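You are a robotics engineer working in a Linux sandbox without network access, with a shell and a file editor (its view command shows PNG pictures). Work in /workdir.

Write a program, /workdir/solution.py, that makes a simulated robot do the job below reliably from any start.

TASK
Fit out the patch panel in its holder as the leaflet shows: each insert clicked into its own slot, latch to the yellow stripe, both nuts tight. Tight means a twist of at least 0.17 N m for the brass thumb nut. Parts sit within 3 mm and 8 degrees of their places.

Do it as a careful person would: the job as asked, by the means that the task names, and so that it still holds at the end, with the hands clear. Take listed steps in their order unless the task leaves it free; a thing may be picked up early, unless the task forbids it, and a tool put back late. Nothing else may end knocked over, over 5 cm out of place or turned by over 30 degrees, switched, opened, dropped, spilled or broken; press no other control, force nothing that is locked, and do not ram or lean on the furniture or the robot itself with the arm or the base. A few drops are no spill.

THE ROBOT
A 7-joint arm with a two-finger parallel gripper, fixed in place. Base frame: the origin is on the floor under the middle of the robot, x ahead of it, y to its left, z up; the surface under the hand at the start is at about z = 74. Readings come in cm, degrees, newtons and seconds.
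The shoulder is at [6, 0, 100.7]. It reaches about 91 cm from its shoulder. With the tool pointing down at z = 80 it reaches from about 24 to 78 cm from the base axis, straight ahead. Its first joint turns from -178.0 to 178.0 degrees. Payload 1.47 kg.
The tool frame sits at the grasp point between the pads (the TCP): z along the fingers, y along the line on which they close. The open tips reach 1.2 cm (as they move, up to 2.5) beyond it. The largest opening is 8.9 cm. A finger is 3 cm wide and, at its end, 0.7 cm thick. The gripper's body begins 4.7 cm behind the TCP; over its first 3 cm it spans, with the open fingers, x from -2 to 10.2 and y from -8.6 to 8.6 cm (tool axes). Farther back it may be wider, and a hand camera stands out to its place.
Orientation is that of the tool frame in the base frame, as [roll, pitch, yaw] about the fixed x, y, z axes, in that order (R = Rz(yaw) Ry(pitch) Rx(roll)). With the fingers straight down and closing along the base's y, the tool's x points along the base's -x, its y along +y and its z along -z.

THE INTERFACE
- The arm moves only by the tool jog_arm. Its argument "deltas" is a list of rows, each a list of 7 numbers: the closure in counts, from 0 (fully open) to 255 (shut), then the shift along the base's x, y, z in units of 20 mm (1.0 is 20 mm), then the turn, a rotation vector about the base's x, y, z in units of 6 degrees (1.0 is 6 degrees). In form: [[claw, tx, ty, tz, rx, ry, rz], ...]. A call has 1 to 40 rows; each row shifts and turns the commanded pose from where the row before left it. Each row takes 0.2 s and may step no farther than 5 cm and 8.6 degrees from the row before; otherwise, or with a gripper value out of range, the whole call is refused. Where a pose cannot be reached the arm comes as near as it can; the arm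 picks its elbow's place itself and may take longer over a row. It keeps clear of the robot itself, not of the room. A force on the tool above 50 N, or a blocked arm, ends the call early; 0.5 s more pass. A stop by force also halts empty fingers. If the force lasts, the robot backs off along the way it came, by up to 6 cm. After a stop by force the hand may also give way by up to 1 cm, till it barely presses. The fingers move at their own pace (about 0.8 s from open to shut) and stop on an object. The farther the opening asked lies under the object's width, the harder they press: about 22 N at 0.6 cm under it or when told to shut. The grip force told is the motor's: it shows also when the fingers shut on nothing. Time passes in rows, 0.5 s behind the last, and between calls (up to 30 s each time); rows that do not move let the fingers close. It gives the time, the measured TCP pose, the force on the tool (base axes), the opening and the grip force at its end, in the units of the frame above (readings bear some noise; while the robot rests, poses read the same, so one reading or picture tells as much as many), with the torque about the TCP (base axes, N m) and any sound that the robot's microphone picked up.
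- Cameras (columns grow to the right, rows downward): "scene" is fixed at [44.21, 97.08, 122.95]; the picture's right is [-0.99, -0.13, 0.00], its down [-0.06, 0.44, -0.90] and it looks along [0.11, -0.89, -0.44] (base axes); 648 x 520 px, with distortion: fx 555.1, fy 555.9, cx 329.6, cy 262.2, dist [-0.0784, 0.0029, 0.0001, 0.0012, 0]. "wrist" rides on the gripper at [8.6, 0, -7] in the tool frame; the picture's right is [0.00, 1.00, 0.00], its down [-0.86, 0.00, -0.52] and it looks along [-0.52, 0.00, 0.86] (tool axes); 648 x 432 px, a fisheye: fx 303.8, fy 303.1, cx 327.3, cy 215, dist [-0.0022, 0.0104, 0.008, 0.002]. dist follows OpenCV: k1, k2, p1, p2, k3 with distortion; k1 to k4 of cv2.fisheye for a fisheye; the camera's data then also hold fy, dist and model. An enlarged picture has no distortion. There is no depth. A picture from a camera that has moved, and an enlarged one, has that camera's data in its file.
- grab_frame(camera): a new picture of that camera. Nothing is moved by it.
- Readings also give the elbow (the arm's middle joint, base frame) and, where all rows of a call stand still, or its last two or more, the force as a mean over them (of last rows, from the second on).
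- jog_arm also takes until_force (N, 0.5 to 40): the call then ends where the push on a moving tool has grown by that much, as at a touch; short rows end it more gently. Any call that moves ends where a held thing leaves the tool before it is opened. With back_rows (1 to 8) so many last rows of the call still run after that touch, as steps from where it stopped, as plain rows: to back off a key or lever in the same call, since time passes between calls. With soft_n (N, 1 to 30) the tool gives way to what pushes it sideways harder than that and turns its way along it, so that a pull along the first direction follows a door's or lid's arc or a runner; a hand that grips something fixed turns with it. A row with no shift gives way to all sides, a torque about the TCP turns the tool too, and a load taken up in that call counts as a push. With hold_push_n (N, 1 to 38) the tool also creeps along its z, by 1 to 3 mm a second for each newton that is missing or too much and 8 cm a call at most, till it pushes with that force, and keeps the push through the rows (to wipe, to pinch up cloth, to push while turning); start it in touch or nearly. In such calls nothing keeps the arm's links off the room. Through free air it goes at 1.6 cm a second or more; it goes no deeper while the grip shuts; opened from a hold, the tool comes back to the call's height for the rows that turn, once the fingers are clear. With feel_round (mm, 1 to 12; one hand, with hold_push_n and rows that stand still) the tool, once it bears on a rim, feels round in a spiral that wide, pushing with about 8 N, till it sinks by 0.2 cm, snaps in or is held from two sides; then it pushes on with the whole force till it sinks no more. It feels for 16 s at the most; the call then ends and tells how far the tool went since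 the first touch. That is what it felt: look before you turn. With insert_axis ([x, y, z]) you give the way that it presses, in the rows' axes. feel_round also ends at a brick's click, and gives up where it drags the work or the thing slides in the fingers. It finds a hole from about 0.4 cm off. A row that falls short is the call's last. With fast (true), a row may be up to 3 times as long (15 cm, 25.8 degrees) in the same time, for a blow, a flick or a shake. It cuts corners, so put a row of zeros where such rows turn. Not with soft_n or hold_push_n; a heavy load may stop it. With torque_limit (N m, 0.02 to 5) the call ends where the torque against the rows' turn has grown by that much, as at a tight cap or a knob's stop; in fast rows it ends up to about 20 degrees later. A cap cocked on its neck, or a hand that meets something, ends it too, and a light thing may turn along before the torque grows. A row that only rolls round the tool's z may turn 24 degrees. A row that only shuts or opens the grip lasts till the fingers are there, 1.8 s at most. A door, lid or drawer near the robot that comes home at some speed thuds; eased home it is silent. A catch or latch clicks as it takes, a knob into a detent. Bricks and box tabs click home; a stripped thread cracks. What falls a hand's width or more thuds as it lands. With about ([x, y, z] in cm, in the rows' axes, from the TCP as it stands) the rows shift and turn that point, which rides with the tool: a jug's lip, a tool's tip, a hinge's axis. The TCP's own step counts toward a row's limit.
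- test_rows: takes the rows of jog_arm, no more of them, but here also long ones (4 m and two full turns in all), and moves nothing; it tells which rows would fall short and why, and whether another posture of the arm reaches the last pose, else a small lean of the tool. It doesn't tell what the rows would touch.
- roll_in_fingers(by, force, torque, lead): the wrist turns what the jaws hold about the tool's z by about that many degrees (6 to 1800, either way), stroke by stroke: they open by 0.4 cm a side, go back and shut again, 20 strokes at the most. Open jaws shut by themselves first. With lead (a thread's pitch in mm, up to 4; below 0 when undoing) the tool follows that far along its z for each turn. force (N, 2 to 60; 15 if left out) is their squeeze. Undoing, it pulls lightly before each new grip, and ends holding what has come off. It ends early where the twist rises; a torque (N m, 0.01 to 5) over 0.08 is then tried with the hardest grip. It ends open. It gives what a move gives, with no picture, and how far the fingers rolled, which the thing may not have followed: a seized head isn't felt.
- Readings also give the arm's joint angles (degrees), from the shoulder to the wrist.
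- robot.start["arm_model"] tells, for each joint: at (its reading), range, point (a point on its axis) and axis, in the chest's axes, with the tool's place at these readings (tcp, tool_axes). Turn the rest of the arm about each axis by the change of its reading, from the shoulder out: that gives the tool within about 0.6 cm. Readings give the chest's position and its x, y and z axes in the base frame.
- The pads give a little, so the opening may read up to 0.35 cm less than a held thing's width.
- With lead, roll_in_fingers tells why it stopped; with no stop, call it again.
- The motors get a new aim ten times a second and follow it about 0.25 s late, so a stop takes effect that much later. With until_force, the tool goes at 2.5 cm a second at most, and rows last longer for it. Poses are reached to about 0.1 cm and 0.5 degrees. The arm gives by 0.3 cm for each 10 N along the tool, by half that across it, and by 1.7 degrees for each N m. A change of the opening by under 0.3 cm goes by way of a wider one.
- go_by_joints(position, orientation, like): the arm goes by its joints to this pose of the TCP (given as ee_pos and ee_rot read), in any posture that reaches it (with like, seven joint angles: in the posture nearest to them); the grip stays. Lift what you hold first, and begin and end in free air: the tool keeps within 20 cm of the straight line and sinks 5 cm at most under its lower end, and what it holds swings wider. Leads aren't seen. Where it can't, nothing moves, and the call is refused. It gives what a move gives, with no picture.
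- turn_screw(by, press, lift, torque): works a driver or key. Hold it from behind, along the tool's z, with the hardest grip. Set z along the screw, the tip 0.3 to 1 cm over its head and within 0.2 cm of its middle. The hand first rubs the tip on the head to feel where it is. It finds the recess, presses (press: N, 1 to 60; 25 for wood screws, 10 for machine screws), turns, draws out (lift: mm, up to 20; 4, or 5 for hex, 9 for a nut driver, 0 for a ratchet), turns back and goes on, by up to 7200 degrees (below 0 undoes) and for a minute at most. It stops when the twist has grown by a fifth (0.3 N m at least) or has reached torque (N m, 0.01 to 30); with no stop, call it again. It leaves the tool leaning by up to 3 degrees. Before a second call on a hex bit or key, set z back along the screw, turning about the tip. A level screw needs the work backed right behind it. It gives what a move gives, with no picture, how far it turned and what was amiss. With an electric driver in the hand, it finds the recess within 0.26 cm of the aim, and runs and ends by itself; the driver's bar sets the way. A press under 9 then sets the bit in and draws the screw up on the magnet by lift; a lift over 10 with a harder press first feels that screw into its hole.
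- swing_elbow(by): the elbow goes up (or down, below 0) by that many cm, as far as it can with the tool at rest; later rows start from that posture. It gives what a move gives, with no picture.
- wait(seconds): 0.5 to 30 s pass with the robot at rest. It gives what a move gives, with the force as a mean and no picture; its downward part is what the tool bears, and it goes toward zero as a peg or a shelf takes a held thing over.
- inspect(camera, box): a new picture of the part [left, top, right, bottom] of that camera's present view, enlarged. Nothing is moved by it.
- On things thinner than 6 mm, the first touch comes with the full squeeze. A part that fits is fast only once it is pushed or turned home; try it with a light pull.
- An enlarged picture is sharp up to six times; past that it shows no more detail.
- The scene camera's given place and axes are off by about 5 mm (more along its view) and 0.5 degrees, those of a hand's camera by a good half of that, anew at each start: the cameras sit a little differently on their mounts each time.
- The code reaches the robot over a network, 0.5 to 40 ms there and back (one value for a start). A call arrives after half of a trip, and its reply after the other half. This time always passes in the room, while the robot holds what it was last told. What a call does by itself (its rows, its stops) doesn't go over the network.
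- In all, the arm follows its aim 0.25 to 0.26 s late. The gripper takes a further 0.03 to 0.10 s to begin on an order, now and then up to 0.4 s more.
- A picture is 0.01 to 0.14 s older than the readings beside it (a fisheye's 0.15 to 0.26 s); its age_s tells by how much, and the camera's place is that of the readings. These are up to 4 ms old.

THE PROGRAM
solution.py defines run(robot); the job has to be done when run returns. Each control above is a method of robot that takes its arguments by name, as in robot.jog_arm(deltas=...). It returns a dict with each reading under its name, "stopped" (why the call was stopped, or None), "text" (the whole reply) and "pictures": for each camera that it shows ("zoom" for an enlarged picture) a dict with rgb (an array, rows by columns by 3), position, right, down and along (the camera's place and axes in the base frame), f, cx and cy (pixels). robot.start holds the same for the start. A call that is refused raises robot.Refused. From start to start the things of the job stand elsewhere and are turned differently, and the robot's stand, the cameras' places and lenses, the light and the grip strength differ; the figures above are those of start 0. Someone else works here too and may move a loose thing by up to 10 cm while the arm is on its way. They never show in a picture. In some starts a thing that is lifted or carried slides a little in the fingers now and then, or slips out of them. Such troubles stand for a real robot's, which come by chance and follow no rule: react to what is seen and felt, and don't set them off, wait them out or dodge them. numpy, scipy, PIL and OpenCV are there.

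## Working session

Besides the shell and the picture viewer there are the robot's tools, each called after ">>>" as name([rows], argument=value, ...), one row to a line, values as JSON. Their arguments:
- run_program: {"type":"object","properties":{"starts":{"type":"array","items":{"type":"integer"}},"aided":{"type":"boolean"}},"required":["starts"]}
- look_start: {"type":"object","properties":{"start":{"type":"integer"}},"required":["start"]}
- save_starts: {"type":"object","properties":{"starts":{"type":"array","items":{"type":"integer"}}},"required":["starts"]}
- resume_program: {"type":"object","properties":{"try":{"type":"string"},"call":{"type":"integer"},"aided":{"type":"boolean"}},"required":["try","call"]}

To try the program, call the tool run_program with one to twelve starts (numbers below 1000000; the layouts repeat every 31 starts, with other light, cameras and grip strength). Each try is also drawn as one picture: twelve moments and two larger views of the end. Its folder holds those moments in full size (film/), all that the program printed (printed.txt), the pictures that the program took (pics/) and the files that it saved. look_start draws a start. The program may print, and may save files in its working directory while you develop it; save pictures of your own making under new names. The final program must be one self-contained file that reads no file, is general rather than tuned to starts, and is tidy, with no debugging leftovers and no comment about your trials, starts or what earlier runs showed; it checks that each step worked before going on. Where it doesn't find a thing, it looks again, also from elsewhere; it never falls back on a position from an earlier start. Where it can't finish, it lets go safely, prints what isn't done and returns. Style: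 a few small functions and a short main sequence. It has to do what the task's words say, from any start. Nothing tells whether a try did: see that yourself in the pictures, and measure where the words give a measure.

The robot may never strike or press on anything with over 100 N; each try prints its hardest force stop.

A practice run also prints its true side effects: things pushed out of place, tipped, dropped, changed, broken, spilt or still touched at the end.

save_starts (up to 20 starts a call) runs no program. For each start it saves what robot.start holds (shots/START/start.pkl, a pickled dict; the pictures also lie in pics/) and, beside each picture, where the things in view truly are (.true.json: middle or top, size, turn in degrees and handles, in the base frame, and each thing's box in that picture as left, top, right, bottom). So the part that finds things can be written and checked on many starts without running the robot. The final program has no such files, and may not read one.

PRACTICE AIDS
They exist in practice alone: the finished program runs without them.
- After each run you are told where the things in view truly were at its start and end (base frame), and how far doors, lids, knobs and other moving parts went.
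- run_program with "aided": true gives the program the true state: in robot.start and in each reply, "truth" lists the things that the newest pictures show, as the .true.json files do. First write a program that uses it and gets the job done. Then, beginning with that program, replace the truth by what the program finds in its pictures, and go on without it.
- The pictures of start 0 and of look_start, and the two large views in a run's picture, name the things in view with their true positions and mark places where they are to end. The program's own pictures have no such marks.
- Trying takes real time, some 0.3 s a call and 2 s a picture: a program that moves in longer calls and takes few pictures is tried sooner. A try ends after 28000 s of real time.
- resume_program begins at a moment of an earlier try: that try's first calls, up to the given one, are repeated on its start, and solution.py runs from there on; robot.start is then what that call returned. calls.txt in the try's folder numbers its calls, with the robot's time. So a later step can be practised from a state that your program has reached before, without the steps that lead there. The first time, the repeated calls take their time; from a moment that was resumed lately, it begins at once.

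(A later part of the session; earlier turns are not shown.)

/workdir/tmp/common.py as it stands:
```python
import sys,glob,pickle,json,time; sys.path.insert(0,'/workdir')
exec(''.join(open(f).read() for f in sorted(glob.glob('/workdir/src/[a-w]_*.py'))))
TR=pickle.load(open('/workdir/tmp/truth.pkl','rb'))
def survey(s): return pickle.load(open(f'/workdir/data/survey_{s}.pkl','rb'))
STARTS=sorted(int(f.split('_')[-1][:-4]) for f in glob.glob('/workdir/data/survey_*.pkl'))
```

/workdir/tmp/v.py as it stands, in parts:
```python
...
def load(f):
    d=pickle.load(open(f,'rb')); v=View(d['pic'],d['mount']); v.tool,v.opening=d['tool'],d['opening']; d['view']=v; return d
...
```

```bash
cd /workdir; cat src/e_arm.py src/f_cell.py src/h_fit.py
```

```text
# ---------------------------------------------------------------- the arm

def hand_down(at, yaw):
    return pose(at, yaw, roll=180)


def lean_and_yaw(T):
    """Splits the tool's orientation into a lean (rotation vector) and a yaw."""
    axis = np.cross([0, 0, -1], T[:3, 2])
    lean = unit(axis) * np.degrees(np.arctan2(np.linalg.norm(axis), -T[2, 2]))
    return lean, heading((nudge([0, 0, 0, *-lean]) @ T)[:3, 0])


def wrist_of(T):
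    """For this tool pose: the arm's stretch, and about where the last joint stands."""
    wrist = place(T, (0, 0, -TOOL_LENGTH))
    inward = place(inverse(T), SHOULDER) * (1, 1, 0)
    stretch = np.linalg.norm(wrist + T[:3, :3] @ unit(inward) * WRIST_OFFSET - SHOULDER)
    return stretch, wrapped(180 - heading(inward))


def in_reach(T):
    """Whether the arm gets there; a bent arm that points the tool outward has its wrist low."""
    stretch, twist = wrist_of(T)
    outward = T[:2, 2] @ unit(T[:2, 3] - SHOULDER[:2])
    return max(22, 75 * outward) < stretch < ARM_LENGTH and abs(twist) < 160


def leaning(towards, lean):
    """The turn that leans a downward tool's tip towards that heading."""
    return pose(yaw=towards) @ pose(pitch=-lean) @ pose(yaw=-towards)


def within_reach(T, pivot=(0, 0, TIP), slack=-0.3):
    """T, leant outward about a point of the tool by as little as the arm's length needs."""
    point = place(T, pivot)
    for lean in np.arange(0, 30, 0.25):
        leant = pose(point) @ leaning(heading(point - SHOULDER), lean) @ pose(-point) @ T
        if wrist_of(leant)[0] < ARM_LENGTH - slack:
            break
    return leant


def claw_for(opening):
    return float(np.interp(opening, (0, 0.75, 5.4, 8.85), (SHUT, 230, 100, 0)))


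class Arm:
    """Moves the tool to absolute poses and keeps the latest readings."""

    def __init__(self, robot):
        self.robot = robot
        self.claw = 0
        self.heard = ""
        self.mount = np.eye(4)
        self.read(robot.start)
        self.aim = self.tool
        self.lens = View(robot.start["pictures"]["wrist"])
        self.to_camera = inverse(self.tool) @ self.lens.stated

    def read(self, reply):
        self.reply = reply
        roll, pitch, yaw = reply["ee_rot"]
        self.tool = pose(reply["ee_pos"], yaw, pitch, roll)
        self.width = reply["width"]
        self.force = np.array(reply.get("mean force", reply["ft_force"]))
        self.twist = reply["joint angles"][6]
        self.heard += str(reply.get("heard", ""))

    @property
    def holding(self):
        return self.claw == SHUT and self.width > 0.5

    def follow(self, path, rest=0, **options):
        """Sends the tool through these poses; tells why it stopped short, if it did."""
        rows = []
        for T in list(path) + [path[-1] if len(path) else self.aim] * rest:
            turn = turn_of(T @ inverse(self.aim))
            rows.append([self.claw, *(T[:3, 3] - self.aim[:3, 3]) / 2, *turn / 6])
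            self.aim = T
        for first in range(0, len(rows), 40):
            self.read(self.robot.jog_arm(deltas=np.array(rows[first:first + 40]).tolist(),
                                         **options))
            if self.reply["stopped"]:
                self.aim = self.tool
            if self.claw == SHUT and not self.holding:
                raise Trouble("the fingers are empty")
            if self.reply["stopped"]:
                return self.reply["stopped"]
        return None

    def line(self, start, goal, twist, step):
        """Poses along a straight line that turn the last joint within its range."""
        (lean0, yaw0), (lean1, yaw1) = lean_and_yaw(start), lean_and_yaw(goal)
        swing = wrapped(heading(goal[:3, 3] - SHOULDER) - heading(start[:3, 3] - SHOULDER))
        about = twist - wrist_of(goal)[1] + swing
        turn = about + wrapped(yaw1 - yaw0 - about)
        shift = goal[:3, 3] - start[:3, 3]
        angle = np.linalg.norm(lean1 - lean0) + abs(turn)
        count = int(max(np.linalg.norm(shift) / step, angle / 8.3)) + 1
        return [pose(start[:3, 3] + s * shift) @ nudge([0, 0, 0, *(lean0 + s * (lean1 - lean0))])
                @ hand_down((0, 0, 0), yaw0 + s * turn) for s in np.arange(1, count + 1) / count]

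    def path(self, goals, step=4.0):
        poses, start, twist = [], self.aim, self.twist
        for goal in goals:
            if not np.allclose(start, goal, atol=1e-4):
                poses += self.line(start, goal, twist, step)
                start, twist = goal, wrist_of(goal)[1]
        return poses

    def move(self, *goals, rest=0):
        """Goes through the goals in free air."""
        for waypoints in (goals, goals[-1:]):
            stopped = self.follow(self.path(waypoints), rest)
            miss = inverse(self.aim) @ self.tool
            if not stopped and np.linalg.norm(np.r_[miss[:3, 3], turn_of(miss) / 5]) < 0.9:
                return
            self.aim = self.tool
            if stopped:
                break
        raise Trouble(f"the arm did not arrive ({stopped or 'out of reach'})")

    def shift(self, goal, force, step=1.0):
        """Goes slowly to a pose nearby; tells whether a touch of that force stopped it."""
        return self.follow(self.line(self.aim, goal, self.twist, step), rest=1, until_force=force)

    def settle(self, goal, force=6):
        """Goes exactly to a pose nearby; tells whether it got there without a touch."""
        for _ in range(4):
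            if self.shift(goal, force):
                return False
            miss = inverse(goal) @ self.tool
            off = place(miss, (0, 0, TIP + 1)) - (0, 0, TIP + 1)
            if np.hypot(*off[:2]) < 0.06 and abs(off[2]) < 0.1:
                break
            self.aim = goal @ nudge(0.7 * np.r_[miss[:3, 3], turn_of(miss)])
        return True

    def grip(self, opening):
        self.claw = claw_for(opening)
        self.follow([], rest=1)

    def face(self, bearing, by_joints_only=False):
        """Goes to a high post that looks out on that bearing, with the elbow up."""
        at = SHOULDER + place(pose(yaw=bearing), (46, 0, 4))
        goal = pose(at) @ leaning(bearing, 15) @ hand_down((0, 0, 0), bearing + 210)
        if not by_joints_only:
            self.move(within_reach(raised(self.aim, max(at[2] - 10 - self.aim[2, 3], 0))), goal)
        angles = Rotation.from_matrix(goal[:3, :3]).as_euler("xyz", degrees=True)
        like = [bearing, 0, 0, 105, 0, 75, wrist_of(goal)[1]]
        self.read(self.robot.go_by_joints(position=at.tolist(), orientation=angles.tolist(),
                                          like=like))
        self.aim = goal
        self.follow([], rest=4)

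    def overview(self):
        return View(self.robot.grab_frame(camera="wrist")["pictures"]["wrist"], self.mount)

    def zoom(self, point, span):
        """An enlarged picture that spans so many cm around the point."""
        camera = self.tool @ self.to_camera @ self.mount
        half = self.lens.data["f"] * np.arctan(span / 2 / np.linalg.norm(point - camera[:3, 3]))
        size = np.array(self.lens.rgb.shape[1::-1])
        half = int(np.clip(half, 54, size.min() / 2))
        corner = np.clip(self.lens.project(point, camera) - half, 0, size - 2 * half).astype(int)
        reply = self.robot.inspect(camera="wrist", box=[*corner.tolist(),
                                                        *(corner + 2 * half).tolist()])
        view = View(reply["pictures"]["zoom"], self.mount)
        view.tool, view.opening, view.subject = self.tool, round(self.width, 1), (point, span)
        return view


# ---------------------------------------------------------------- what is on the table

GRID = np.arange(-60, 60, 0.5)
NEAR_TILES = ((-21, 0), (-21, -20), (0, -20), (0, 0), (21, 0), (21, -20))
FAR_TILES = ((42, -10), (27, 12), (-27, 12))


def covered(view, parts):
    """The pixels that the fingers and these parts cover."""
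    fingers = [place(view.tool, corners(block)) for block in finger_boxes(view.opening)]
    things = fingers + [part.hull for part in parts]
    return np.any([silhouette(view, points, 3) for points in things], axis=0)


class Cell:
    """The panel, the parts and the free room, as last seen."""

    def __init__(self, arm, panel):
        self.arm, self.panel = arm, panel
        self.loose, self.fitted = [], []
        self.held = self.stray = None
        self.first_views, self.first_parts, self.table_tint = [], [], None
        u, v = np.meshgrid(GRID, GRID)
        self.bare = np.zeros(u.shape, bool)
        self.in_front = (v < 7) | (v < 11.5) & (abs(u) < 28)
        self.map_room()

    @property
    def table(self):
        return self.panel[2, 3] - PANEL_HEIGHT

    def map_room(self):
        """For each place, how deep it lies in room that was not seen to be empty."""
        free = np.uint8(self.bare | self.in_front)
        for operation in (cv2.MORPH_CLOSE, cv2.MORPH_OPEN):
            free = cv2.morphologyEx(free, operation, np.ones((5, 5)))
        inside, outside = (cv2.distanceTransform(side, cv2.DIST_L2, 5) for side in (1 - free, free))
        self.depths = (inside - outside) / 2

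    def crowding(self, T, opening):
        """How far the hand may reach into the leaflet, which leans back, or other things."""
        u, v, z = place(inverse(self.panel) @ T, hand_shape(opening).dots[::3]).T
        height = z + PANEL_HEIGHT
        depths = sample(self.depths, (np.c_[u, v - 0.45 * height] - GRID[0]) * 2)
        return np.max(depths[height < 28] + 1.0, initial=0)

    def things(self, but=None):
        """The shape and the pose of all that is known to be there."""
        return ([(shape, self.panel) for shape in (PANEL, STUDS) if shape is not but]
                + [(part.shape, part.pose) for part in self.loose + self.fitted if part is not but])

    def obstacles(self, but=None):
        return np.concatenate([place(T, shape.dots) for shape, T in self.things(but)])

    def viewpoint(self, point, distance, turn=30.0, lean=0.0, slant=25.0):
        """The free tool pose nearest to the wished one from which the camera sees the point.

        turn is counted from the camera lying on the robot's side; slant from the tool's axis.
        """
        outward, opening = heading(point - SHOULDER), round(self.arm.width, 1)
        changes = product((0, 20, -20, 45, -45, 90, -90), (0, 5, 10, 20, 30, 40, -15, -30),
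                          (0, 7, 14, -10, -20), (0, 3, 8))
        for change in sorted(changes, key=lambda change: np.abs(change) @ (0.3, 1, 0.7, 2)):
            yaw, tilt, angle, length = np.add((outward + 180 + turn, lean, slant, distance), change)
            T = leaning(outward, tilt) @ hand_down((0, 0, 0), yaw)
            T[:3, 3] = point - place(T, CAMERA + place(pose(pitch=-min(angle, 38)), (0, 0, length)))
            lowest = place(T, hand_shape(opening).hull)[:, 2].min() - self.panel[2, 3]
            if in_reach(T) and lowest > STUD_HEIGHT + 1.2 and not self.crowding(T, opening):
                return T
        raise Trouble("no place to look from")

    def route(self, goal, height):
        """Waypoints up to that height over the table, across in front of the leaflet, and down."""
        hull = hand_shape(round(self.arm.width, 1)).hull
        hull = np.r_[hull, self.held.hull] if self.held else hull
        ends = []
        for T in (self.arm.aim, goal):
            T = raised(T, max(self.table + height - place(T, hull)[:, 2].min(), 0))
            behind = max(place(inverse(self.panel), T[:3, 3])[1] - 1, 0)
            ends.append([within_reach(T), within_reach(pose(-behind * self.panel[:3, 1]) @ T)])
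        return ends[0] + ends[1][::-1] + [goal]

    def travel(self, goal):
        """Goes to a pose in free air, no higher than the things on the way need."""
        route = self.route(goal, 5.6)
        tall = self.obstacles()
        tall = tall[tall[:, 2] > self.table + 4.7]
        hand, held = hand_shape(round(self.arm.width, 1)), self.held
        for T in self.arm.path(route[:-1], step=1.5):
            if gap(hand, T, tall) < 1.0 or held and gap(held.shape, T @ held.pose, tall) < 1.0:
                route = self.route(goal, PANEL_HEIGHT + STUD_HEIGHT + 1.6)
                break
        self.arm.move(*route, rest=4)

    def picture(self, point, span, distance=38, **wishes):
        self.travel(self.viewpoint(point, distance, **wishes))
        return self.arm.zoom(point, span)

    def hidden(self, view):
        """The pixels that the fingers, the panel and the parts on it cover."""
        panel = [silhouette(view, place(self.panel, corners(block)), 3)
                 for block in (*PANEL.boxes, *STUDS.boxes)]
        return np.any(panel, axis=0) | covered(view, self.fitted)

    def update(self, view):
        """Takes over what a picture shows of the loose parts and the bare table."""
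        finder, hidden = Finder(view, self.table, self.table_tint), self.hidden(view)
        expected = [part for part in self.loose if finder.could_see(part, hidden)]
        found = finder.parts(hidden, expected)
        self.loose = found + [old for old in self.loose
                              if old not in expected and old.clear_of(found)]
        bare = finder.bare & ~hidden
        for part in found:
            bare |= silhouette(view, part.hull, 0.2 * finder.scale)
        pixels = view.project(place(self.panel, np.stack(
            np.broadcast_arrays(*np.meshgrid(GRID, GRID), -PANEL_HEIGHT), axis=-1)))
        self.bare |= view.shows(pixels) & (sample(np.float32(bare), pixels) > 0.5)
        self.map_room()
        return found

    def tile(self, u, v, turn=-30):
        return self.picture(place(self.panel, (u, v, -PANEL_HEIGHT)), 33, turn=turn, slant=20)

    def survey(self):
        """Finds the parts; the pictures are kept, to tell later where something has changed."""
        views = [self.tile(u, v) for u, v in NEAR_TILES]
        self.table_tint = np.median([tint(view.rgb[::8, ::8]) for view in views], axis=(0, 1, 2))
        for view in views:
            self.update(view)
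        for u, v in FAR_TILES:
            with suppress(Trouble):
                views.append(self.tile(u, v))
        self.first_views, self.first_parts = views, list(self.loose)

    def find(self, name):
        """The standing parts of that name; if none is known, the table is searched again."""
        here = place(inverse(self.panel), self.arm.tool[:3, 3])[:2]
        tiles = sorted(NEAR_TILES + FAR_TILES, key=lambda tile: np.linalg.norm(tile - here))
        for look in [(*here, -30), (*here, 90)] + [(*tile, 40) for tile in tiles]:
            if not any(part.name == name for part in self.loose):
                with suppress(Trouble):
                    self.update(self.tile(*look))
        return [part for part in self.loose if part.name == name]


def spot_from_above(arm):
    """Looks round from high posts until the panel's digits are seen."""
    def spot(view):
        ahead = SHOULDER + 55 * unit((arm.tool[:3, 3] - SHOULDER) * (1, 1, 0))
        return spot_panel(view, (*ahead[:2], TABLE_ABOUT + PANEL_HEIGHT), 55)[0][:3, 3]

    start = heading(arm.tool[:3, 3] - SHOULDER)
    guess = spot(arm.lens)
    for turn in (0, 35, -35, 70, -70, 105, -105, None):
        arm.face(heading(guess - SHOULDER), by_joints_only=True)
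        for _ in range(2):
            view = arm.zoom(guess, 42)
            panel, _ = spot_panel(view, guess, 22)
            guess = panel[:3, 3]
            if len(digit_marks(view, panel, 0.7)) >= 10:
                return panel
        if turn is not None:
            arm.face(start + turn, by_joints_only=True)
            guess = spot(arm.overview())
    raise Trouble("the panel is not to be seen")


def locate_panel(arm):
    """Finds the panel and calibrates the hand camera on views of it from all sides."""
    cell, views = Cell(arm, spot_from_above(arm)), []
    for u, span, distance, turn, lean, slant in (
            (0, 30, 34, 30, 0, 25), (-5, 14, 19, 40, 0, 30), (-5, 14, 22, 100, 25, 25),
            (0, 24, 24, 180, 25, 30), (5, 14, 22, -100, 25, 25), (5, 14, 19, -80, 0, 30),
            (0, 24, 30, -30, 0, 20)):
        point = place(cell.panel, (u, 0, 0))
        views.append(cell.picture(point, span, distance, turn=turn, lean=lean, slant=slant))
    arm.mount, cell.panel = calibrate(views, cell.panel)
    return cell


# ---------------------------------------------------------------- fitting the parts

# How far above its seat a part is held for the look at the panel, and where it first meets it.
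LOOK_HEIGHT = {"jack": 3.9, "blank": 3.9, "spacer": 6.6, "bar": 3.0, "nut": 2.0}
ENTRY_HEIGHT = {"jack": 0.9, "blank": 0.9, "spacer": 5.8, "bar": 2.2, "nut": 1.2}
STROKE = 250


def seats_for(kind, x, z):
    """The poses on the panel at which a part sits right."""
    if kind == "bar":
        return [pose((x, 0, z)), pose((-x, 0, z), 180)]
    return [pose((x, 0, z), yaw) for yaw in ((0, 180) if kind in ROUND else (0,))]


def tool_for(cell, seat, height=0.0):
    """The tool pose that puts the held part so high over its seat."""
    held = cell.held
    return within_reach(raised(cell.panel @ seat, height) @ inverse(held.pose), held.pose[:3, 3])


def bring_over(cell, seat):
    """Holds the part right over its seat, going by a new picture of the panel."""
    arm, kind = cell.arm, cell.held.kind
    cell.travel(tool_for(cell, seat, LOOK_HEIGHT[kind]))
    middle = place(cell.panel, (0.7 * place(inverse(cell.panel), arm.tool[:3, 3])[0], 0, 0))
    cell.panel = follow_panel(arm.zoom(middle, 20), cell.panel)
    entry = ENTRY_HEIGHT[kind] + 0.5
    return all(arm.settle(tool_for(cell, seat, height), force=4)
               for height in ((LOOK_HEIGHT[kind] + entry) / 2, entry))


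def lacking(cell, seat):
    """How far the held part is still above its seat."""
    return place(inverse(cell.panel @ seat) @ cell.arm.tool, cell.held.pose[:3, 3])[2]


def press(cell, seat, height, force, step=0.2):
    """Lowers the held part to that height over its seat, or until it pushes with that force."""
    return cell.arm.shift(raised(cell.arm.aim, min(height - lacking(cell, seat), 0)), force, step)


def feel_for(cell):
    """Feels round for the slot or the stud that the part has missed."""
    cell.arm.follow([], rest=3, hold_push_n=8, feel_round=3, insert_axis=[0, 0, -1])
    cell.arm.aim = cell.arm.tool


def click_in(cell, seat):
    arm = cell.arm
    press(cell, seat, -0.7, 12)
    if "snap" not in arm.heard and lacking(cell, seat) < 1.3:
        feel_for(cell)
        if "snap" not in arm.heard and lacking(cell, seat) < 0.5:
            press(cell, seat, -0.9, 12)
    return "snap" in arm.heard


def slip_on(cell, seat):
    """Lowers a spacer, the bar or a nut over the studs as far as it goes."""
    kind = cell.held.kind
    entry = ENTRY_HEIGHT[kind]
    if press(cell, seat, entry - 0.6, 4) and lacking(cell, seat) > entry - 0.2:
        feel_for(cell)
    if lacking(cell, seat) > entry - 0.15:
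        return False
    if kind == "spacer":
        press(cell, seat, 1.0, 6, step=0.5)
    press(cell, seat, -0.6, 4)
    return kind == "nut" or lacking(cell, seat) < 0.6


def spin(arm, degrees, step=23.0, sink=0.0, **options):
    """Turns the tool clockwise about its own axis; tells whether it was stopped."""
    count = int(abs(degrees) / step) + 1
    path = [arm.aim @ pose((0, 0, sink * s), degrees * s) for s in np.arange(1, count + 1) / count]
    return arm.follow(path, rest=1, **options)


def regrip(cell, seat):
    """Lets go of the nut on its stud, turns back and grips it anew."""
    arm = cell.arm
    arm.grip(3.3)
    spin(arm, -STROKE / 2 - arm.twist)
    at = place(cell.panel @ seat, (0, 0, TIP + 0.4))
    arm.settle(within_reach(hand_down(at, lean_and_yaw(arm.aim)[1])))
    arm.grip(0)
    if abs(arm.width - 2.35) > 0.3:
        arm.grip(3.3)
        raise Trouble("the nut is not on its stud")


def tighten(cell, seat):
    """Screws a nut down in quick strokes; a slow one then has to meet the full twist."""
    arm, twists = cell.arm, [0.24, 0.23, 0.22, 0.21, 0.2, 0.2]
    for _ in range(22):
        stroke = max(STROKE / 2 - arm.twist, 20)
        snug = spin(arm, stroke, sink=stroke / 2200, torque_limit=0.12)
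        regrip(cell, seat)
        if snug and spin(arm, 70, step=3, sink=0.03, torque_limit=twists.pop(0)):
            return True
        if not twists:
            break
        if snug:
            regrip(cell, seat)
    return False


def fit_part(cell, name, x, z):
    """Fits a part from the table, or the one held in the mouth of its seat; False if loose."""
    arm, entered = cell.arm, cell.held
    if not entered:
        fetch(cell, name)
    kind = cell.held.kind
    seat = min(seats_for(kind, x, z), key=lambda seat: abs(
        wrist_of(tool_for(cell, seat))[1] - (-180 if kind == "nut" else arm.twist)))
    seat_it = click_in if kind in INSERT else slip_on
    if not (entered and seat_it(cell, seat)
            or any(bring_over(cell, seat) and seat_it(cell, seat) for _ in range(3))):
        raise Trouble(f"the {name} did not go onto its seat")
    tight = kind != "nut" or tighten(cell, seat)
    part = let_go(cell, 0.6)
    cell.fitted.append(replace(part, pose=cell.panel @ seat))
    arm.move(within_reach(raised(arm.tool, LOOK_HEIGHT[kind] - 1)))
    return tight
```

```bash
cd /workdir; cat src/g_pick.py src/i_lost.py
```

```text
# ---------------------------------------------------------------- picking up and setting down

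# For fitting a part: the fingertips' height on it, and the span of its y between the pads.
GRIPS = {"jack": (1.4, -1.05, 1.22), "blank": (1.35, -0.6, 0.6), "spacer": (2.0, -0.7, 0.7),
         "nut": (0.22, -1.2, 1.2), "bar": (0.22, -0.7, 0.7)}
# From this tilt a part that is let go still settles upright.
SETTLES = {"jack": 15, "blank": 24, "spacer": 12, "nut": 22, "bar": 45}
LEANS = np.arange(-36, 61, 6)
SPARE, AJAR = 0.9, 0.1
DETOUR = 8


@dataclass
class Grasp:
    """A tool pose, the width that it closes on, what speaks against it and the part's top."""
    pose: np.ndarray
    width: float
    cost: float = 0.0
    top: float = 0.0
    fits: bool = False
    spare: float = SPARE

    @property
    def opening(self):
        return round(self.width + self.spare, 1)


def leant_hand(at, yaw, lean):
    """The tool's pose with its fingertips at that point, leant away from its camera."""
    return pose(at, yaw, -lean) @ hand_down((0, 0, TIP), 0)


def fitting_grasps(part):
    """The upright grasps with which a part can go straight to its seat."""
    height, low, high = GRIPS[part.kind]
    if part.kind == "bar":
        ways = [(8.8, 180), (13.8, 0)]
    else:
        ways = [(0, yaw) for yaw in range(0, 360, 15 if part.kind in ROUND else 180)]
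    return [Grasp(part.pose @ leant_hand((x, (low + high) / 2, height), yaw, 0), high - low,
                  top=part.hull[:, 2].max(), fits=True) for x, yaw in ways]


def resting_turn(held):
    """The hand's turn that stands the held part up, or else lays it flat, and how far it fails."""
    if held.kind == "bar" and abs(held.pose[1, 2]) > 0.7:
        return pose(roll=180 - 50 * held.pose[1, 2]), 100 * abs(held.pose[2, 0])
    down = np.array([np.sin(np.radians(-LEANS)), 0 * LEANS, np.cos(np.radians(LEANS))])
    tips = TIP * down[2] + 1.5 * abs(down[0])
    hand = np.maximum(tips + 0.15, (HAND.hull @ down).max(axis=0) + 1.4)
    tilts = np.degrees(np.arccos(np.clip(-held.pose[:3, 2] @ down, -1, 1)))
    faults = np.where(tilts < SETTLES[held.kind], tilts, 100 + abs(tilts - 90))
    faults[(held.hull @ down).max(axis=0) < hand] = 999
    return leant_hand((0, 0, 0), 0, LEANS[faults.argmin()]), faults.min()


def moving_grasps(part, panel):
    """Grasps that serve to take a part elsewhere and stand it up, however it lies."""
    grasps, middle, top = [], part.middle, part.hull[:, 2].max()
    level = 2 if part.kind in ROUND else abs(part.pose[2, :2]).argmin()
    ways = list(product([middle], heading(part.pose[:3, level]) + np.arange(0, 360, 15), LEANS))
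    # Between two inserts the fingers only fit in line with the slot.
    u, v, z = place(inverse(panel), middle)
    if abs(u) < STRIPE_END and abs(v) < 3:
        in_line = place(panel, (SLOT_X[abs(SLOT_X - u).argmin()], v, z))
        ways += product([in_line], heading(panel[:3, 0]) + np.array([0, 180]), [0])
    for at, yaw, lean in ways:
        T = leant_hand(at, yaw, lean)
        askew = np.degrees(np.arccos(min(part.facing(T[:3, 1]) @ T[:3, 1], 1)))
        x, y, z = place(inverse(T), place(part.pose, part.shape.edges[:, 0])).T
        for shift, depth in product((-1, -0.5, 0, 0.5, 1), np.arange(-1.2, 1.3, 0.3)):
            between = (abs(x - shift) < 1.5) & (z < TIP + depth)
            firm = (abs(x - shift) < 1.2) & (z < TIP + depth - 0.5)
            if firm.any() and np.ptp(y[between]) < min(np.ptp(y[firm]) + 0.7, 4):
                low, high = y[between].min(), y[between].max()
                tool = T.copy()
                tool[:3, 3] = place(T, (shift, (low + high) / 2, depth))
                fault = resting_turn(part.moved(inverse(tool)))[1]
                cost = abs(lean) / 25 + askew / 4 + fault / 4 + abs(shift) + 2 * max(0.3 - depth, 0)
                grasps.append(Grasp(tool, high - low, DETOUR + cost, top))
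    return grasps


def hover_for(cell, grasp):
    lowest = place(grasp.pose, hand_shape(grasp.opening).hull)[:, 2].min()
    return raised(grasp.pose, max(cell.table + 4.3, grasp.top + 0.7) - lowest)


def grasp_cost(cell, grasp, obstacles):
    """Small where the hand has room all round, infinite where it cannot go."""
    T, hand = grasp.pose, hand_shape(grasp.opening)
    if (place(T, hand.hull)[:, 2].min() < cell.table + 0.14
            or place(T, HAND.hull)[:, 2].min() < cell.table + 1.39
            or not (in_reach(T) and in_reach(hover_for(cell, grasp)))):
        return np.inf
    near = obstacles[np.linalg.norm(obstacles - place(T, (0, 0, -7)), axis=1) < 18]
    room = min(gap(hand, T, near), gap(between_pads(grasp.opening), T, near) + 0.2)
    if room < 0.2:
        return np.inf
    twist = wrist_of(T)[1]
    return (grasp.cost + 20 * cell.crowding(T, grasp.opening) + 4 * max(1.2 - room, 0)
            + max(abs(twist) - 130, 0) / 15 + abs(twist - wrist_of(cell.arm.tool)[1]) / 150)


def best_grasp(cell, grasps, obstacles):
    """The best of these grasps, with its whole cost."""
    best = Grasp(np.eye(4), 0, np.inf)
    for grasp in sorted(grasps, key=lambda grasp: grasp.cost):
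        cost = grasp_cost(cell, grasp, obstacles) if grasp.cost < best.cost else np.inf
        if cost < best.cost:
            best = replace(grasp, cost=cost)
    return best


def plan(cell, part, rather=None):
    """The best grasp of a standing part; one like the grasp `rather` is preferred."""
    def best_of(grasps):
        for grasp in grasps if rather else ():
            grasp.cost += 2 * (np.linalg.norm(turn_of(inverse(rather.pose) @ grasp.pose)) > 20)
        return best_grasp(cell, grasps, cell.obstacles(but=part))

    best = best_of(fitting_grasps(part))
    if best.cost < DETOUR:
        return best
    return best_of(fitting_grasps(part) + moving_grasps(part, cell.panel))


def look_closely(cell, part, grasp):
    """Hovers over a part and sees it anew; gives None if it no longer stands there."""
    cell.arm.grip(grasp.opening)
    cell.travel(hover_for(cell, grasp))
    if part.kind == "bar":
        view = cell.arm.zoom(place(cell.arm.tool, (5, 0, 6)), 24)
    else:
        view = cell.arm.zoom(part.middle, 10)
    seen = [new for new in cell.update(view) if new.name == part.name]
    cell.loose = [other for other in cell.loose if other is not part]
    return min(seen, key=lambda new: np.linalg.norm(new.middle - part.middle), default=None)


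def close_on(cell, part, grasp):
    """Goes down round a part, shuts the fingers and checks what they hold."""
    arm, cell.stray = cell.arm, part
    cell.loose = [other for other in cell.loose if other is not part]
    if not (arm.settle(raised(hover_for(cell, grasp), -0.4)) and arm.settle(grasp.pose, force=5)):
        raise Trouble(f"the fingers touched something beside the {part.name}")
    arm.grip(0)
    least, over = (grasp.width - 0.4, 0.15) if grasp.fits else (0.8, 0.4)
    if not least < arm.width < grasp.width + over:
        arm.grip(grasp.opening)
        raise Trouble(f"the fingers did not close on the {part.name}")
    held = part.moved(inverse(grasp.pose))
    if not grasp.fits:
        squaring = np.degrees(np.cross(held.facing(np.array([0, 1, 0])), (0, 1, 0)))
        held = held.moved(nudge([*held.middle * (1, 0, 1), *squaring]) @ pose(-held.middle))
    elif part.kind in ROUND:
        held.pose[:3, :3] = hand_down((0, 0, 0), 0)[:3, :3]
    cell.held = held.moved(pose(place(inverse(arm.tool), grasp.pose[:3, 3]) * (1, 0, 1)))
    cell.stray = None


def let_go(cell, spare=SPARE):
    """Opens the fingers; gives the part where it was left."""
    arm = cell.arm
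    part, cell.held = cell.held.moved(arm.tool), None
    arm.grip(arm.width + spare)
    return part


def regrasp_cost(cell, part, obstacles):
    """How hard it would be to take up a part that is left like this."""
    if part.tilt > SETTLES[part.kind]:
        at = (*part.middle[:2], cell.table + 1)
        grasps = [Grasp(leant_hand(at, heading(part.pose[:3, 2]), -30), 2.4)]
    else:
        grasps = fitting_grasps(replace(part, pose=upright(part.pose, cell.table)))[:2]
    return min(best_grasp(cell, grasps, obstacles).cost, 30)


def place_to_rest(cell):
    """The tool pose that rests the held part on a free spot, from which it can be taken again."""
    arm, held, obstacles = cell.arm, cell.held, cell.obstacles()
    turn, options = resting_turn(held)[0], []
    height = 1.3 * abs(turn[2, 1])  # a hand that leans sideways needs room for its lower finger
    for u, v, yaw in product(range(-24, 28, 3), range(-27, -5, 3), range(0, 360, 45)):
        spot = place(cell.panel, (u, v, height - PANEL_HEIGHT))
        T = pose(yaw=heading(cell.panel[:3, 0]) + yaw) @ turn
        part = held.moved(T)
        T = pose(spot - (*part.middle[:2], part.hull[:, 2].min())) @ T
        if 35 < apart(pose(spot), pose(SHOULDER)) < 67 and in_reach(T):
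            options.append((apart(T, arm.tool) / 10, T, held.moved(T)))
    best = Grasp(np.eye(4), 0, np.inf)
    for way, T, part in sorted(options, key=lambda option: option[0]):
        if way < best.cost and (room := gap(part.shape, part.pose, obstacles)) > 2.2:
            cost = way + max(4 - room, 0) + regrasp_cost(cell, part, obstacles)
            rest = Grasp(T, arm.width, cost, part.hull[:, 2].max())
            best = min(best, best_grasp(cell, [rest], obstacles), key=lambda rest: rest.cost)
    return best


def set_down(cell):
    """Rests the held part on the table in front of the panel; gives it where it was left."""
    arm, held = cell.arm, cell.held
    rest = place_to_rest(cell)
    if rest.cost == np.inf:
        raise Trouble(f"there is no room to set down the {held.name}")
    cell.travel(within_reach(raised(rest.pose, 4.3)))
    if not arm.settle(raised(rest.pose, 0.9), force=4) and arm.tool[2, 3] > rest.pose[2, 3] + 1.6:
        raise Trouble(f"something is in the way of the {held.name}")
    arm.shift(raised(rest.pose, -0.7), 2.5, step=0.1)
    part = let_go(cell)
    drawn_out = arm.aim @ pose((0, 0, -2.5 * abs(arm.aim[2, 1])))  # frees a finger under the part
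    arm.move(drawn_out, within_reach(raised(drawn_out, 4)))
    return part


def drags(cell, part):
    """Ways to drag a part 3 cm under the fingertips: their cost and the tool's poses."""
    def cost_of(T):
        return grasp_cost(cell, Grasp(T, 0, spare=AJAR), obstacles)

    obstacles, dots = cell.obstacles(but=part), place(part.pose, part.shape.edges[:, 0])
    top = (*part.middle[:2], dots[np.linalg.norm(dots - part.middle, axis=1) < 2, 2].max())
    touches = [within_reach(leant_hand(top, yaw, 0), slack=3) @ pose((x, y, 0))
               for yaw, x, y in product(range(0, 360, 15), (0, -1, 1), (0, -0.5, 0.5))]
    for T, way in product(sorted(touches, key=cost_of)[:12], range(0, 360, 15)):
        shifts = [pose(by * (cell.panel @ pose(yaw=way))[:3, 0]) for by in range(4)]
        rooms = [gap(part.shape, shift @ part.pose, obstacles) for shift in shifts[1:]]
        path = [shift @ T for shift in shifts]
        afield = apart(path[-1], cell.panel @ pose((0, -12, 0))) / 2
        yield max(map(cost_of, path)) + afield - 4 * min(rooms[-1], 2) - 20 * min(*rooms, 0), path


def drag(cell, part):
    """Drags a part that no grasp reaches towards free room; gives it where it should be now."""
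    arm, (cost, path) = cell.arm, min(drags(cell, part), key=lambda option: option[0])
    if cost == np.inf:
        raise Trouble(f"the {part.name} cannot be reached")
    arm.grip(AJAR)
    cell.travel(within_reach(raised(path[0], 4)))
    if arm.settle(raised(path[0], 0.7), force=3) and arm.shift(raised(path[0], -1), 2, step=0.2):
        shift = path[-1][:3, 3] - path[0][:3, 3]
        arm.follow([pose(s * shift) @ arm.aim for s in np.linspace(0.1, 1, 10)], 1, hold_push_n=3)
        arm.aim, part = arm.tool, part.moved(pose(shift))
    arm.move(within_reach(raised(arm.aim, 4)))
    return part


def fetch(cell, name):
    """Takes up a standing part of that name; one that is hard to get at is first moved."""
    arm, looked_round, doubts, missed = cell.arm, False, 0, []
    part = None
    for _ in range(14):
        if not part:
            parts = cell.find(name) if len(missed) < 2 else []
            if not parts:
                colour, _, kind = name.rpartition(" ")
                cell.stray = missed[0] if missed else Part(kind, cell.panel, colour)
                raise Trouble(f"no {name} is seen standing on the table")
            part, grasp = min(((part, plan(cell, part)) for part in parts),
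                              key=lambda pair: pair[1].cost - 10 * pair[0].match)
        if grasp.cost > 14 and not looked_round:
            cell.update(cell.tile(*place(inverse(cell.panel), part.middle)[:2] + (0, 4)))
            part, looked_round = None, True
            continue
        if grasp.cost == np.inf:
            part.pose, part = drag(cell, part).pose, None
            continue
        before, part = part, look_closely(cell, part, grasp)
        if not part:
            missed.append(before)
            continue
        grasp = plan(cell, part, rather=grasp)
        change = inverse(hover_for(cell, grasp)) @ arm.tool
        if np.linalg.norm(change[:3, 3]) > 1.5 or np.linalg.norm(turn_of(change)) > 25:
            continue
        if grasp.fits and part.kind in INSERT and not part.sure and doubts < 3:
            doubts += 1
            continue
        close_on(cell, part, grasp)
        if grasp.fits:
            return
        part = set_down(cell)
        cell.loose.append(replace(part, pose=upright(part.pose, cell.table)))
        part = None
    raise Trouble(f"the {name} could not be taken up")


# ---------------------------------------------------------------- parts that have fallen

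HEIGHTS = (1.3, 3.5, 5.7, 7.9)


def attitudes(kind):
    """Orientations that cover all the ways in which that kind of part can lie."""
    if kind == "bar":
        return [pose(yaw=yaw, pitch=pitch, roll=roll) for yaw, pitch, roll
                in product(range(0, 360, 8), (-20, -10, 0, 10, 20), (-45, 0, 45, 90))]
    count, spins = (400, [0]) if kind in ROUND else (170, range(0, 180, 15))
    tilts = np.degrees(np.arccos(np.linspace(-1, 1, count)))
    return [pose(yaw=137.5 * k, pitch=tilt) @ pose(yaw=spin)
            for k, tilt in enumerate(tilts) for spin in spins]


def tumbled(T, x):
    """T shifted and turned in its own axes (x[3:] in tens of degrees)."""
    return T @ nudge(x * (1, 1, 1, 10, 10, 10))


def borne(cell, spot):
    """The points round a spot at which a part's middle would rest on something."""
    points = spot + 0.22 * np.array(list(product(range(-6, 7), range(-6, 7), range(-5, 5))))
    clear = np.min([distances(*thing, points) for thing in cell.things()], axis=0)
    return points[abs(np.minimum(clear, points[:, 2] - cell.table) - 1.15) < 0.75]


def fit_freely(pictures, kind, points, guesses):
    """The parts, of any tilt, that fit the pictures at one of the points or guesses; best first."""
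    centre, found, fits = points.mean(axis=0), [], []
    for turn in attitudes(kind):
        T = turn @ pose(-Part(kind, np.eye(4)).landmark)
        scores = sum(edges.scores(kind, pose(centre) @ T, points - centre, 3) for edges in pictures)
        found.append((scores.max(), pose(points[scores.argmax()]) @ T))
    for T in guesses + [T for _, T in sorted(found, key=lambda fit: -fit[0])[:40]]:
        T = refined(pictures, kind, T, tumbled, 6, (0.25, 0.2, 0.15, 0.1, 0.07))
        weights, matches = np.transpose([edges.rate(kind, T) for edges in pictures])
        fits.append(Part(kind, T, match=np.median(matches), weight=weights.sum()))
    return sorted((part for part in fits if part.match > 0.37), key=lambda part: -part.weight)


def examine(cell, spots, seats, news=None):
    """Looks at some spots from all sides; gives the stray part if it is at one of them."""
    kind, views = cell.stray.kind, []
    points = np.concatenate([borne(cell, spot) for spot in spots])
    if not len(points):
        return None
    centre = points.mean(axis=0)
    for turn, slant in ((25, 25), (105, 12), (180, 25), (-70, 18)):
        with suppress(Trouble):
            span, distance = (28, 28) if kind == "bar" else (13, 21)
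            views.append(cell.picture(centre, span, distance, turn=turn, slant=slant))
    if len(views) < 2:
        return None
    known = [part for part in cell.loose + cell.fitted if "bar" not in (kind, part.kind)]
    pictures = [Edges(view, centre, covered(view, known)) for view in views]
    guesses = [raised(cell.panel @ seat, height) for seat in seats for height in (0.1, 0.6)
               if apart(cell.panel @ seat, pose(centre)) < 2.5]
    fits = [part for part in fit_freely(pictures, kind, points, guesses)
            if min(gap(PANEL, cell.panel, [part.middle]), part.middle[2] - cell.table) > 0.15]
    part = next((part for part in fits if not news or news.confirm(part)), None)
    if not part:
        return None
    part.colour = colour_name(np.concatenate([
        tint(edges.view.rgb[silhouette(edges.view, part.hull) & (edges.open > 0)])
        for edges in pictures]) - cell.table_tint)
    if kind in ("spacer", "bar") and part.tilt > 90:
        part.pose = part.pose @ pose((0, 0, part.shape.hull[:, 2].max()), roll=180)
    return part if part.name == cell.stray.name and part.colour in COLOURS[kind] else None


class News(Edges):
    """The edges that one of the first pictures shows in addition when it is taken again."""

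    def __init__(self, cell, before):
        self.table, point = cell.table, before.subject[0]
        cell.travel(before.tool)
        cell.arm.grip(before.opening)
        view = cell.arm.zoom(*before.subject)
        super().__init__(view, point, covered(view, cell.loose + cell.fitted))
        alike = [part for part in cell.first_parts if part.name == cell.stray.name]
        old = Edges(before, point, covered(before, alike))
        self.pixels = np.float32(np.dstack(np.meshgrid(*map(np.arange, view.rgb.shape[1::-1]))))
        then = np.float32([before.project(view.ground(row, self.table + 1)) for row in self.pixels])
        self.before, shown, layers = sample(old.detail, then), before.shows(then), []
        for layer, old_layer in zip(self.maps, old.maps):
            known = cv2.dilate(sample(old_layer + 40 * old.open, then), np.ones((3, 3)))
            fresh = (layer + 40 * self.open - 1.5 * known).clip(0) * shown / 100
            layers.append(np.float16(cv2.GaussianBlur(fresh, (0, 0), 0.6 * self.scale)))
        self.fresh = np.sort(layers, axis=0)[:9].mean(axis=0, dtype=np.float32)

    def confirm(self, part):
        """Whether the picture has changed where that part would be."""
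        inside = silhouette(self.view, part.hull) & (self.open > 0)
        likeness = max(unit(self.detail[inside]) @ unit(np.roll(self.before, shift, (0, 1))[inside])
                       for shift in product(range(-4, 5), repeat=2))
        return inside.sum() > 100 and likeness < 0.52

    def places(self, gather):
        """For each of the clearest changes, the spots on its line of sight."""
        fresh, found = self.fresh.copy(), []
        while fresh.max() > 0.06 and len(found) < 3:
            pixel = self.pixels.reshape(-1, 2)[fresh.argmax()]
            for _ in range(4 if gather else 1):
                near = np.linalg.norm(self.pixels - pixel, axis=-1) < 3.4 * self.scale
                pixel = np.average(self.pixels[near], 0, (fresh[near] - 0.03).clip(1e-6))
            fresh[near] = 0
            found.append([self.view.ground(pixel, self.table + height) for height in HEIGHTS])
        return found


def track_down(cell, seats):
    """Finds the stray part where the table has changed, or under where it was last."""
    stray, last = cell.stray, cell.stray.landmark
    under = [np.r_[last[:2], cell.table + height] for height in HEIGHTS]
    if stray.hull[:, 2].min() < cell.table + 0.6 and (part := examine(cell, under[:1], seats)):
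        return part
    tiles = sorted(cell.first_views, key=lambda view: np.linalg.norm(view.subject[0] - last))
    for before in tiles:
        with suppress(Trouble):
            news = News(cell, before)
            places = sorted(news.places(stray.kind != "bar"),
                            key=lambda spots: np.linalg.norm(spots[0] - last))
            for spots in places + [under] * (before is tiles[0]):
                if part := examine(cell, spots, seats, news):
                    return part
    raise Trouble(f"the {stray.name} is nowhere to be seen")


def grip_in_seat(cell, part, seats):
    """Grips a part that has fallen into the mouth of its seat; tells whether it is there."""
    for seat in seats:
        x, y, z = place(inverse(cell.panel @ seat), part.middle) - Part(part.kind, np.eye(4)).middle
        along = abs((cell.panel @ seat)[:3, 0] @ part.pose[:3, 0]) > 0.96 or part.kind in ROUND
        if along and np.hypot(x, y) < 0.55 and z < ENTRY_HEIGHT[part.kind] - 0.3 and part.tilt < 25:
            part = replace(part, pose=raised(cell.panel @ seat, max(z, 0)))
            grasps = [replace(grasp, pose=within_reach(grasp.pose, slack=1), spare=room, cost=-room)
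                      for grasp in fitting_grasps(part) for room in (SPARE, 2 * SPARE)]
            return take(cell, part, grasps, cell.obstacles(but=STUDS))
    return False


def take(cell, part, grasps, obstacles):
    """Takes up a part with the best of these grasps; tells whether any of them has room."""
    grasp = best_grasp(cell, grasps, obstacles)
    if grasp.cost < np.inf:
        cell.arm.grip(grasp.opening)
        cell.travel(raised(hover_for(cell, grasp), 2))
        close_on(cell, part, grasp)
    return grasp.cost < np.inf


def retrieve(cell, seats):
    """Stands the stray part up on the table, unless it has fallen right into its seat."""
    for _ in range(7):
        part = cell.stray = track_down(cell, seats)
        standing = part.tilt < 8 and part.hull[:, 2].min() < cell.table + 0.3
        if standing:
            cell.loose.append(replace(part, pose=upright(part.pose, cell.table)))
        if standing or grip_in_seat(cell, part, seats):
            cell.stray = None
            return
        taken = take(cell, part, moving_grasps(part, cell.panel), cell.obstacles())
        cell.stray = set_down(cell) if taken else drag(cell, part)
        cell.arm.face(heading(cell.stray.middle - SHOULDER))
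    raise Trouble(f"the {cell.stray.name} could not be stood up")
```

```bash
cd /workdir; ls data | head -50; ls data/r26 | head -20; ls data/r26/* | head -30; cat tmp/v.py | head -40; cat tmp/grab.sh; ls shots | head -60 | tr '\n' ' '; df -h . | tail -1
```

```text
hand
p207
r15
r18
r19
r21
r22
r24
r26
s19
survey_1.pkl
survey_12.pkl
survey_13.pkl
survey_17.pkl
survey_2.pkl
survey_23.pkl
survey_25.pkl
survey_26.pkl
survey_27.pkl
survey_29.pkl
survey_4.pkl
survey_6.pkl
survey_8.pkl
s1002_calls.log
s1002_log.txt
s1002_v0029_001_look.pkl
s1002_v0029_002_look.pkl
s1002_v0029_003_look.pkl
s1002_v0029_004_look.pkl
s1002_v0029_005_look.pkl
s1002_v0029_006_look.pkl
s1002_v0038_007_look.pkl
s1002_v0055_008_look.pkl
s1002_v0057_009_look.pkl
s1002_v0060_010_look.pkl
s1002_v0075_011_look.pkl
s1002_v0093_012_look.pkl
s1002_v0108_013_look.pkl
s1002_v0125_014_look.pkl
s1002_v0141_015_look.pkl
s1002_v0160_016_look.pkl
s1002_v0175_017_look.pkl
s1002_v0191_018_look.pkl
data/r26/s1002_calls.log
data/r26/s1002_log.txt
data/r26/s1002_v0029_001_look.pkl
data/r26/s1002_v0029_002_look.pkl
data/r26/s1002_v0029_003_look.pkl
data/r26/s1002_v0029_004_look.pkl
data/r26/s1002_v0029_005_look.pkl
data/r26/s1002_v0029_006_look.pkl
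data/r26/s1002_v0038_007_look.pkl
data/r26/s1002_v0055_008_look.pkl
data/r26/s1002_v0057_009_look.pkl
data/r26/s1002_v0060_010_look.pkl
data/r26/s1002_v0075_011_look.pkl
data/r26/s1002_v0093_012_look.pkl
data/r26/s1002_v0108_013_look.pkl
data/r26/s1002_v0125_014_look.pkl
data/r26/s1002_v0141_015_look.pkl
data/r26/s1002_v0160_016_look.pkl
data/r26/s1002_v0175_017_look.pkl
data/r26/s1002_v0191_018_look.pkl
data/r26/s1002_v0211_019_look.pkl
data/r26/s1002_v0213_020_look.pkl
data/r26/s1002_v0216_021_look.pkl
data/r26/s1002_v0236_022_look.pkl
data/r26/s1002_v0252_023_look.pkl
data/r26/s1002_v0334_024_look.pkl
data/r26/s1007_calls.log
data/r26/s1007_log.txt
data/r26/s1007_v0029_001_look.pkl
data/r26/s1007_v0029_002_look.pkl
exec(open('/workdir/tmp/common.py').read())
def load(f):
    d=pickle.load(open(f,'rb')); v=View(d['pic'],d['mount']); v.tool,v.opening=d['tool'],d['opening']; d['view']=v; return d
def sheet(images,out,cols=4,size=400):
    images=[cv2.resize(np.uint8(np.clip(i,0,255)),(size,size),interpolation=cv2.INTER_AREA) for i in images]
    images+=[images[0]*0]*(-len(images)%cols)
    cv2.imwrite(out,np.vstack([np.hstack(images[i:i+cols]) for i in range(0,len(images),cols)])[...,::-1])
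def true_parts(d):
    out=[]
    for t in d['truth']:
        k=[v for n,v in {'jack':'jack','blank':'blank','spacer':'spacer','nut':'nut','cable bar':'bar'}.items() if n in t['name']]
        if not k or 'centre' not in t: continue
        k=k[0]; T=pose((*t['centre'][:2],t['foot_top_z'][0]),t['yaw'])
        if k in('jack','blank'): T=T@pose((0,-.085,0))
        if k=='bar': T=T@pose((-11.3,0,0))
        p=Part(k,T,t['name'].split()[0] if k=='jack' else ''); p.tipped=t.get('tilt'); p.centre=np.array(t['centre']); out.append(p)
    return out
def overlay(v,parts,col=(255,0,255)):
    im=v.rgb.copy()
    for p in parts:
        for q in drawn(v,p.kind,p.pose)[1]: cv2.circle(im,np.int32(q).tolist(),1,col,-1)
    return im
#!/bin/bash
# grab.sh 022 -> data/r22
n=$1; o=data/r$((10#$n)); mkdir -p $o
for d in runs/${n}_start*; do s=${d##*start}; for f in $d/v*.pkl; do [ -f $f ] && cp $f $o/s${s}_$(basename $f); done; cp $d/log.txt $o/s${s}_log.txt; cp $d/calls.log $o/s${s}_calls.log; done 2>/dev/null; ls $o | wc -l
0 1 10 1000 1001 1002 1003 1004 1005 1006 1007 1008 1009 1010 1011 1012 1013 1014 1015 1016 1017 1018 1019 11 12 13 14 15 16 17 18 19 2 20 21 22 23 24 25 26 27 28 29 3 30 31 32 33 4 5 6 62 7 8 9 93 /dev/vda        252G   14G   68G  17% /
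```

```bash
cd /workdir; ls -R shots/28 | head; python - <<'E'
import json,glob
for f in glob.glob('shots/28/**/*.true.json',recursive=True):
    d=json.load(open(f)); print(f); print(json.dumps(d)[:2500])
E
```

```text
shots/28:
pics
start.pkl

shots/28/pics:
000_scene.json
000_scene.png
000_scene.true.json
000_wrist.json
000_wrist.png
shots/28/pics/000_wrist.true.json
{"time_s": 0.0, "things": [{"name": "cable bar", "centre": [47.8, 8.3, 74.5], "size": [24.6, 1.4, 1.0], "yaw": -1.0, "tilt": 0, "foot_top_z": [74.0, 75.0], "box": [312, 37, 327, 227]}, {"name": "long spacer", "centre": [54.8, 33.2, 75.8], "size": [1.4, 1.4, 3.6], "yaw": -98.0, "tilt": 0, "foot_top_z": [74.0, 77.6], "box": [487, 187, 507, 207]}, {"name": "long spacer", "centre": [53.6, -12.0, 75.8], "size": [1.4, 1.4, 3.6], "yaw": -91.0, "tilt": 0, "foot_top_z": [74.0, 77.6], "box": [163, 180, 183, 200]}, {"name": "blue keystone jack", "centre": [42.4, 2.7, 75.6], "size": [1.7, 2.3, 3.3], "yaw": 76.0, "tilt": 0, "foot_top_z": [74.0, 77.3], "box": [258, 87, 280, 113]}, {"name": "yellow keystone jack", "centre": [60.4, 13.0, 75.6], "size": [1.7, 2.3, 3.3], "yaw": -89.0, "tilt": 0, "foot_top_z": [74.0, 77.3], "box": [349, 219, 364, 243]}, {"name": "blank insert", "centre": [71.6, -23.5, 75.2], "size": [1.7, 2.3, 2.5], "yaw": 112.0, "tilt": 0, "foot_top_z": [74.0, 76.5], "box": [140, 271, 156, 288]}, {"name": "red keystone jack", "centre": [42.6, 20.5, 75.6], "size": [1.7, 2.3, 3.3], "yaw": 156.0, "tilt": 0, "foot_top_z": [74.0, 77.3], "box": [412, 91, 442, 116]}, {"name": "green keystone jack", "centre": [70.5, -9.6, 75.6], "size": [1.7, 2.3, 3.3], "yaw": -128.0, "tilt": 0, "foot_top_z": [74.0, 77.3], "box": [203, 269, 223, 294]}, {"name": "white keystone jack", "centre": [53.0, 15.0, 75.6], "size": [1.7, 2.3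, 3.3], "yaw": 134.0, "tilt": 0, "foot_top_z": [74.0, 77.3], "box": [363, 170, 386, 198]}, {"name": "blank insert", "centre": [66.3, 29.1, 75.2], "size": [1.7, 2.3, 2.5], "yaw": 77.0, "tilt": 0, "foot_top_z": [74.0, 76.5], "box": [446, 250, 462, 268]}, {"name": "orange keystone jack", "centre": [55.9, 25.4, 75.6], "size": [1.7, 2.3, 3.3], "yaw": 13.0, "tilt": 0, "foot_top_z": [74.0, 77.3], "box": [436, 192, 457, 215]}, {"name": "brass thumb nut", "centre": [50.2, 40.0, 74.7], "size": [2.4, 2.4, 1.4], "yaw": -167.0, "tilt": 0, "foot_top_z": [74.0, 75.4], "box": [529, 157, 546, 176]}, {"name": "brass thumb nut", "centre": [59.5, -6.7, 74.7], "size": [2.4, 2.4, 1.4], "yaw": -150.0, "tilt": 0, "foot_top_z": [74.0, 75.4], "box": [208, 215, 226, 232]}, {"name": "patch panel", "centre": [67.5, 11.0, 78.6], "size": [25.4, 4.4, 6.8], "yaw": -90.0, "tilt": 0, "foot_top_z": [75.2, 82.0], "box": [255, 257, 426, 300]}]}
shots/28/pics/000_scene.true.json
{"time_s": 0.0, "things": [{"name": "cable bar", "centre": [47.8, 8.3, 74.5], "size": [24.6, 1.4, 1.0], "yaw": -1.0, "tilt": 0, "foot_top_z": [74.0, 75.0], "box": [276, 318, 387, 392]}, {"name": "long spacer", "centre": [54.8, 33.2, 75.8], "size": [1.4, 1.4, 3.6], "yaw": -98.0, "tilt": 0, "foot_top_z": [74.0, 77.6], "box": [136, 365, 151, 394]}, {"name": "long spacer", "centre": [53.6, -12.0, 75.8], "size": [1.4, 1.4, 3.6], "yaw": -91.0, "tilt": 0, "foot_top_z": [74.0, 77.6], "box": [396, 284, 405, 307]}, {"name": "blue keystone jack", "centre": [42.4, 2.7, 75.6], "size": [1.7, 2.3, 3.3], "yaw": 76.0, "tilt": 0, "foot_top_z": [74.0, 77.3], "box": [372, 333, 390, 360]}, {"name": "yellow keystone jack", "centre": [60.4, 13.0, 75.6], "size": [1.7, 2.3, 3.3], "yaw": -89.0, "tilt": 0, "foot_top_z": [74.0, 77.3], "box": [245, 311, 262, 336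]}, {"name": "blank insert", "centre": [71.6, -23.5, 75.2], "size": [1.7, 2.3, 2.5], "yaw": 112.0, "tilt": 0, "foot_top_z": [74.0, 76.5], "box": [372, 248, 385, 262]}, {"name": "red keystone jack", "centre": [42.6, 20.5, 75.6], "size": [1.7, 2.3, 3.3], "yaw": 156.0, "tilt": 0, "foot_top_z": [74.0, 77.3], "box": [267, 373, 286, 402]}, {"name": "green keystone jack", "centre": [70.5, -9.6, 75.6], "size": [1.7, 2.3, 3.3], "yaw": -128.0, "tilt": 0, "foot_top_z": [74.0, 77.3], "box": [323, 260, 332, 281]}, {"name": "white keystone jack", "centre": [53.0, 15.0, 75.6], "size": [1.7, 2.3, 3.3], "yaw": 134.0, "tilt": 0, "foot_top_z": [74.0, 77.3], "box": [258, 332, 276, 358]}, {"name": "blank insert", "centre": [66.3, 29.1, 75.2], "size": [1.7, 2.3, 2.5], "yaw": 77.0, "tilt": 0, "foot_top_z": [74.0, 76.5], "box": [131, 332, 145, 352]}, {"name": "orange keystone jack", "centre": [55.9, 25.4, 75.6], "size": [1.7, 2.3, 3.3], "yaw": 13.0, "tilt": 0, "foot_top_z": [74.0, 77.3], "box": [183, 344, 203, 373]}, {"name": "brass thumb nut", "centre": [50.2, 40.0, 74.7], "size": [2.4, 2.4, 1.4], "yaw": -167.0, "tilt": 0, "foot_top_z": [74.0, 75.4], "box": [96, 410, 117, 429]}, {"name": "brass thumb nut", "centre": [59.5, -6.7, 74.7], "size": [2.4, 2.4, 1.4], "yaw": -150.0, "tilt": 0, "foot_top_z": [74.0, 75.4], "box": [347, 292, 361, 303]}, {"name": "patch panel", "centre": [67.5, 11.0, 78.6], "size": [25.4, 4.4, 6.8], "yaw": -90.0, "tilt": 0, "foot_top_z": [75.2, 82.0], "box": [162, 254, 310, 331]}]}
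```

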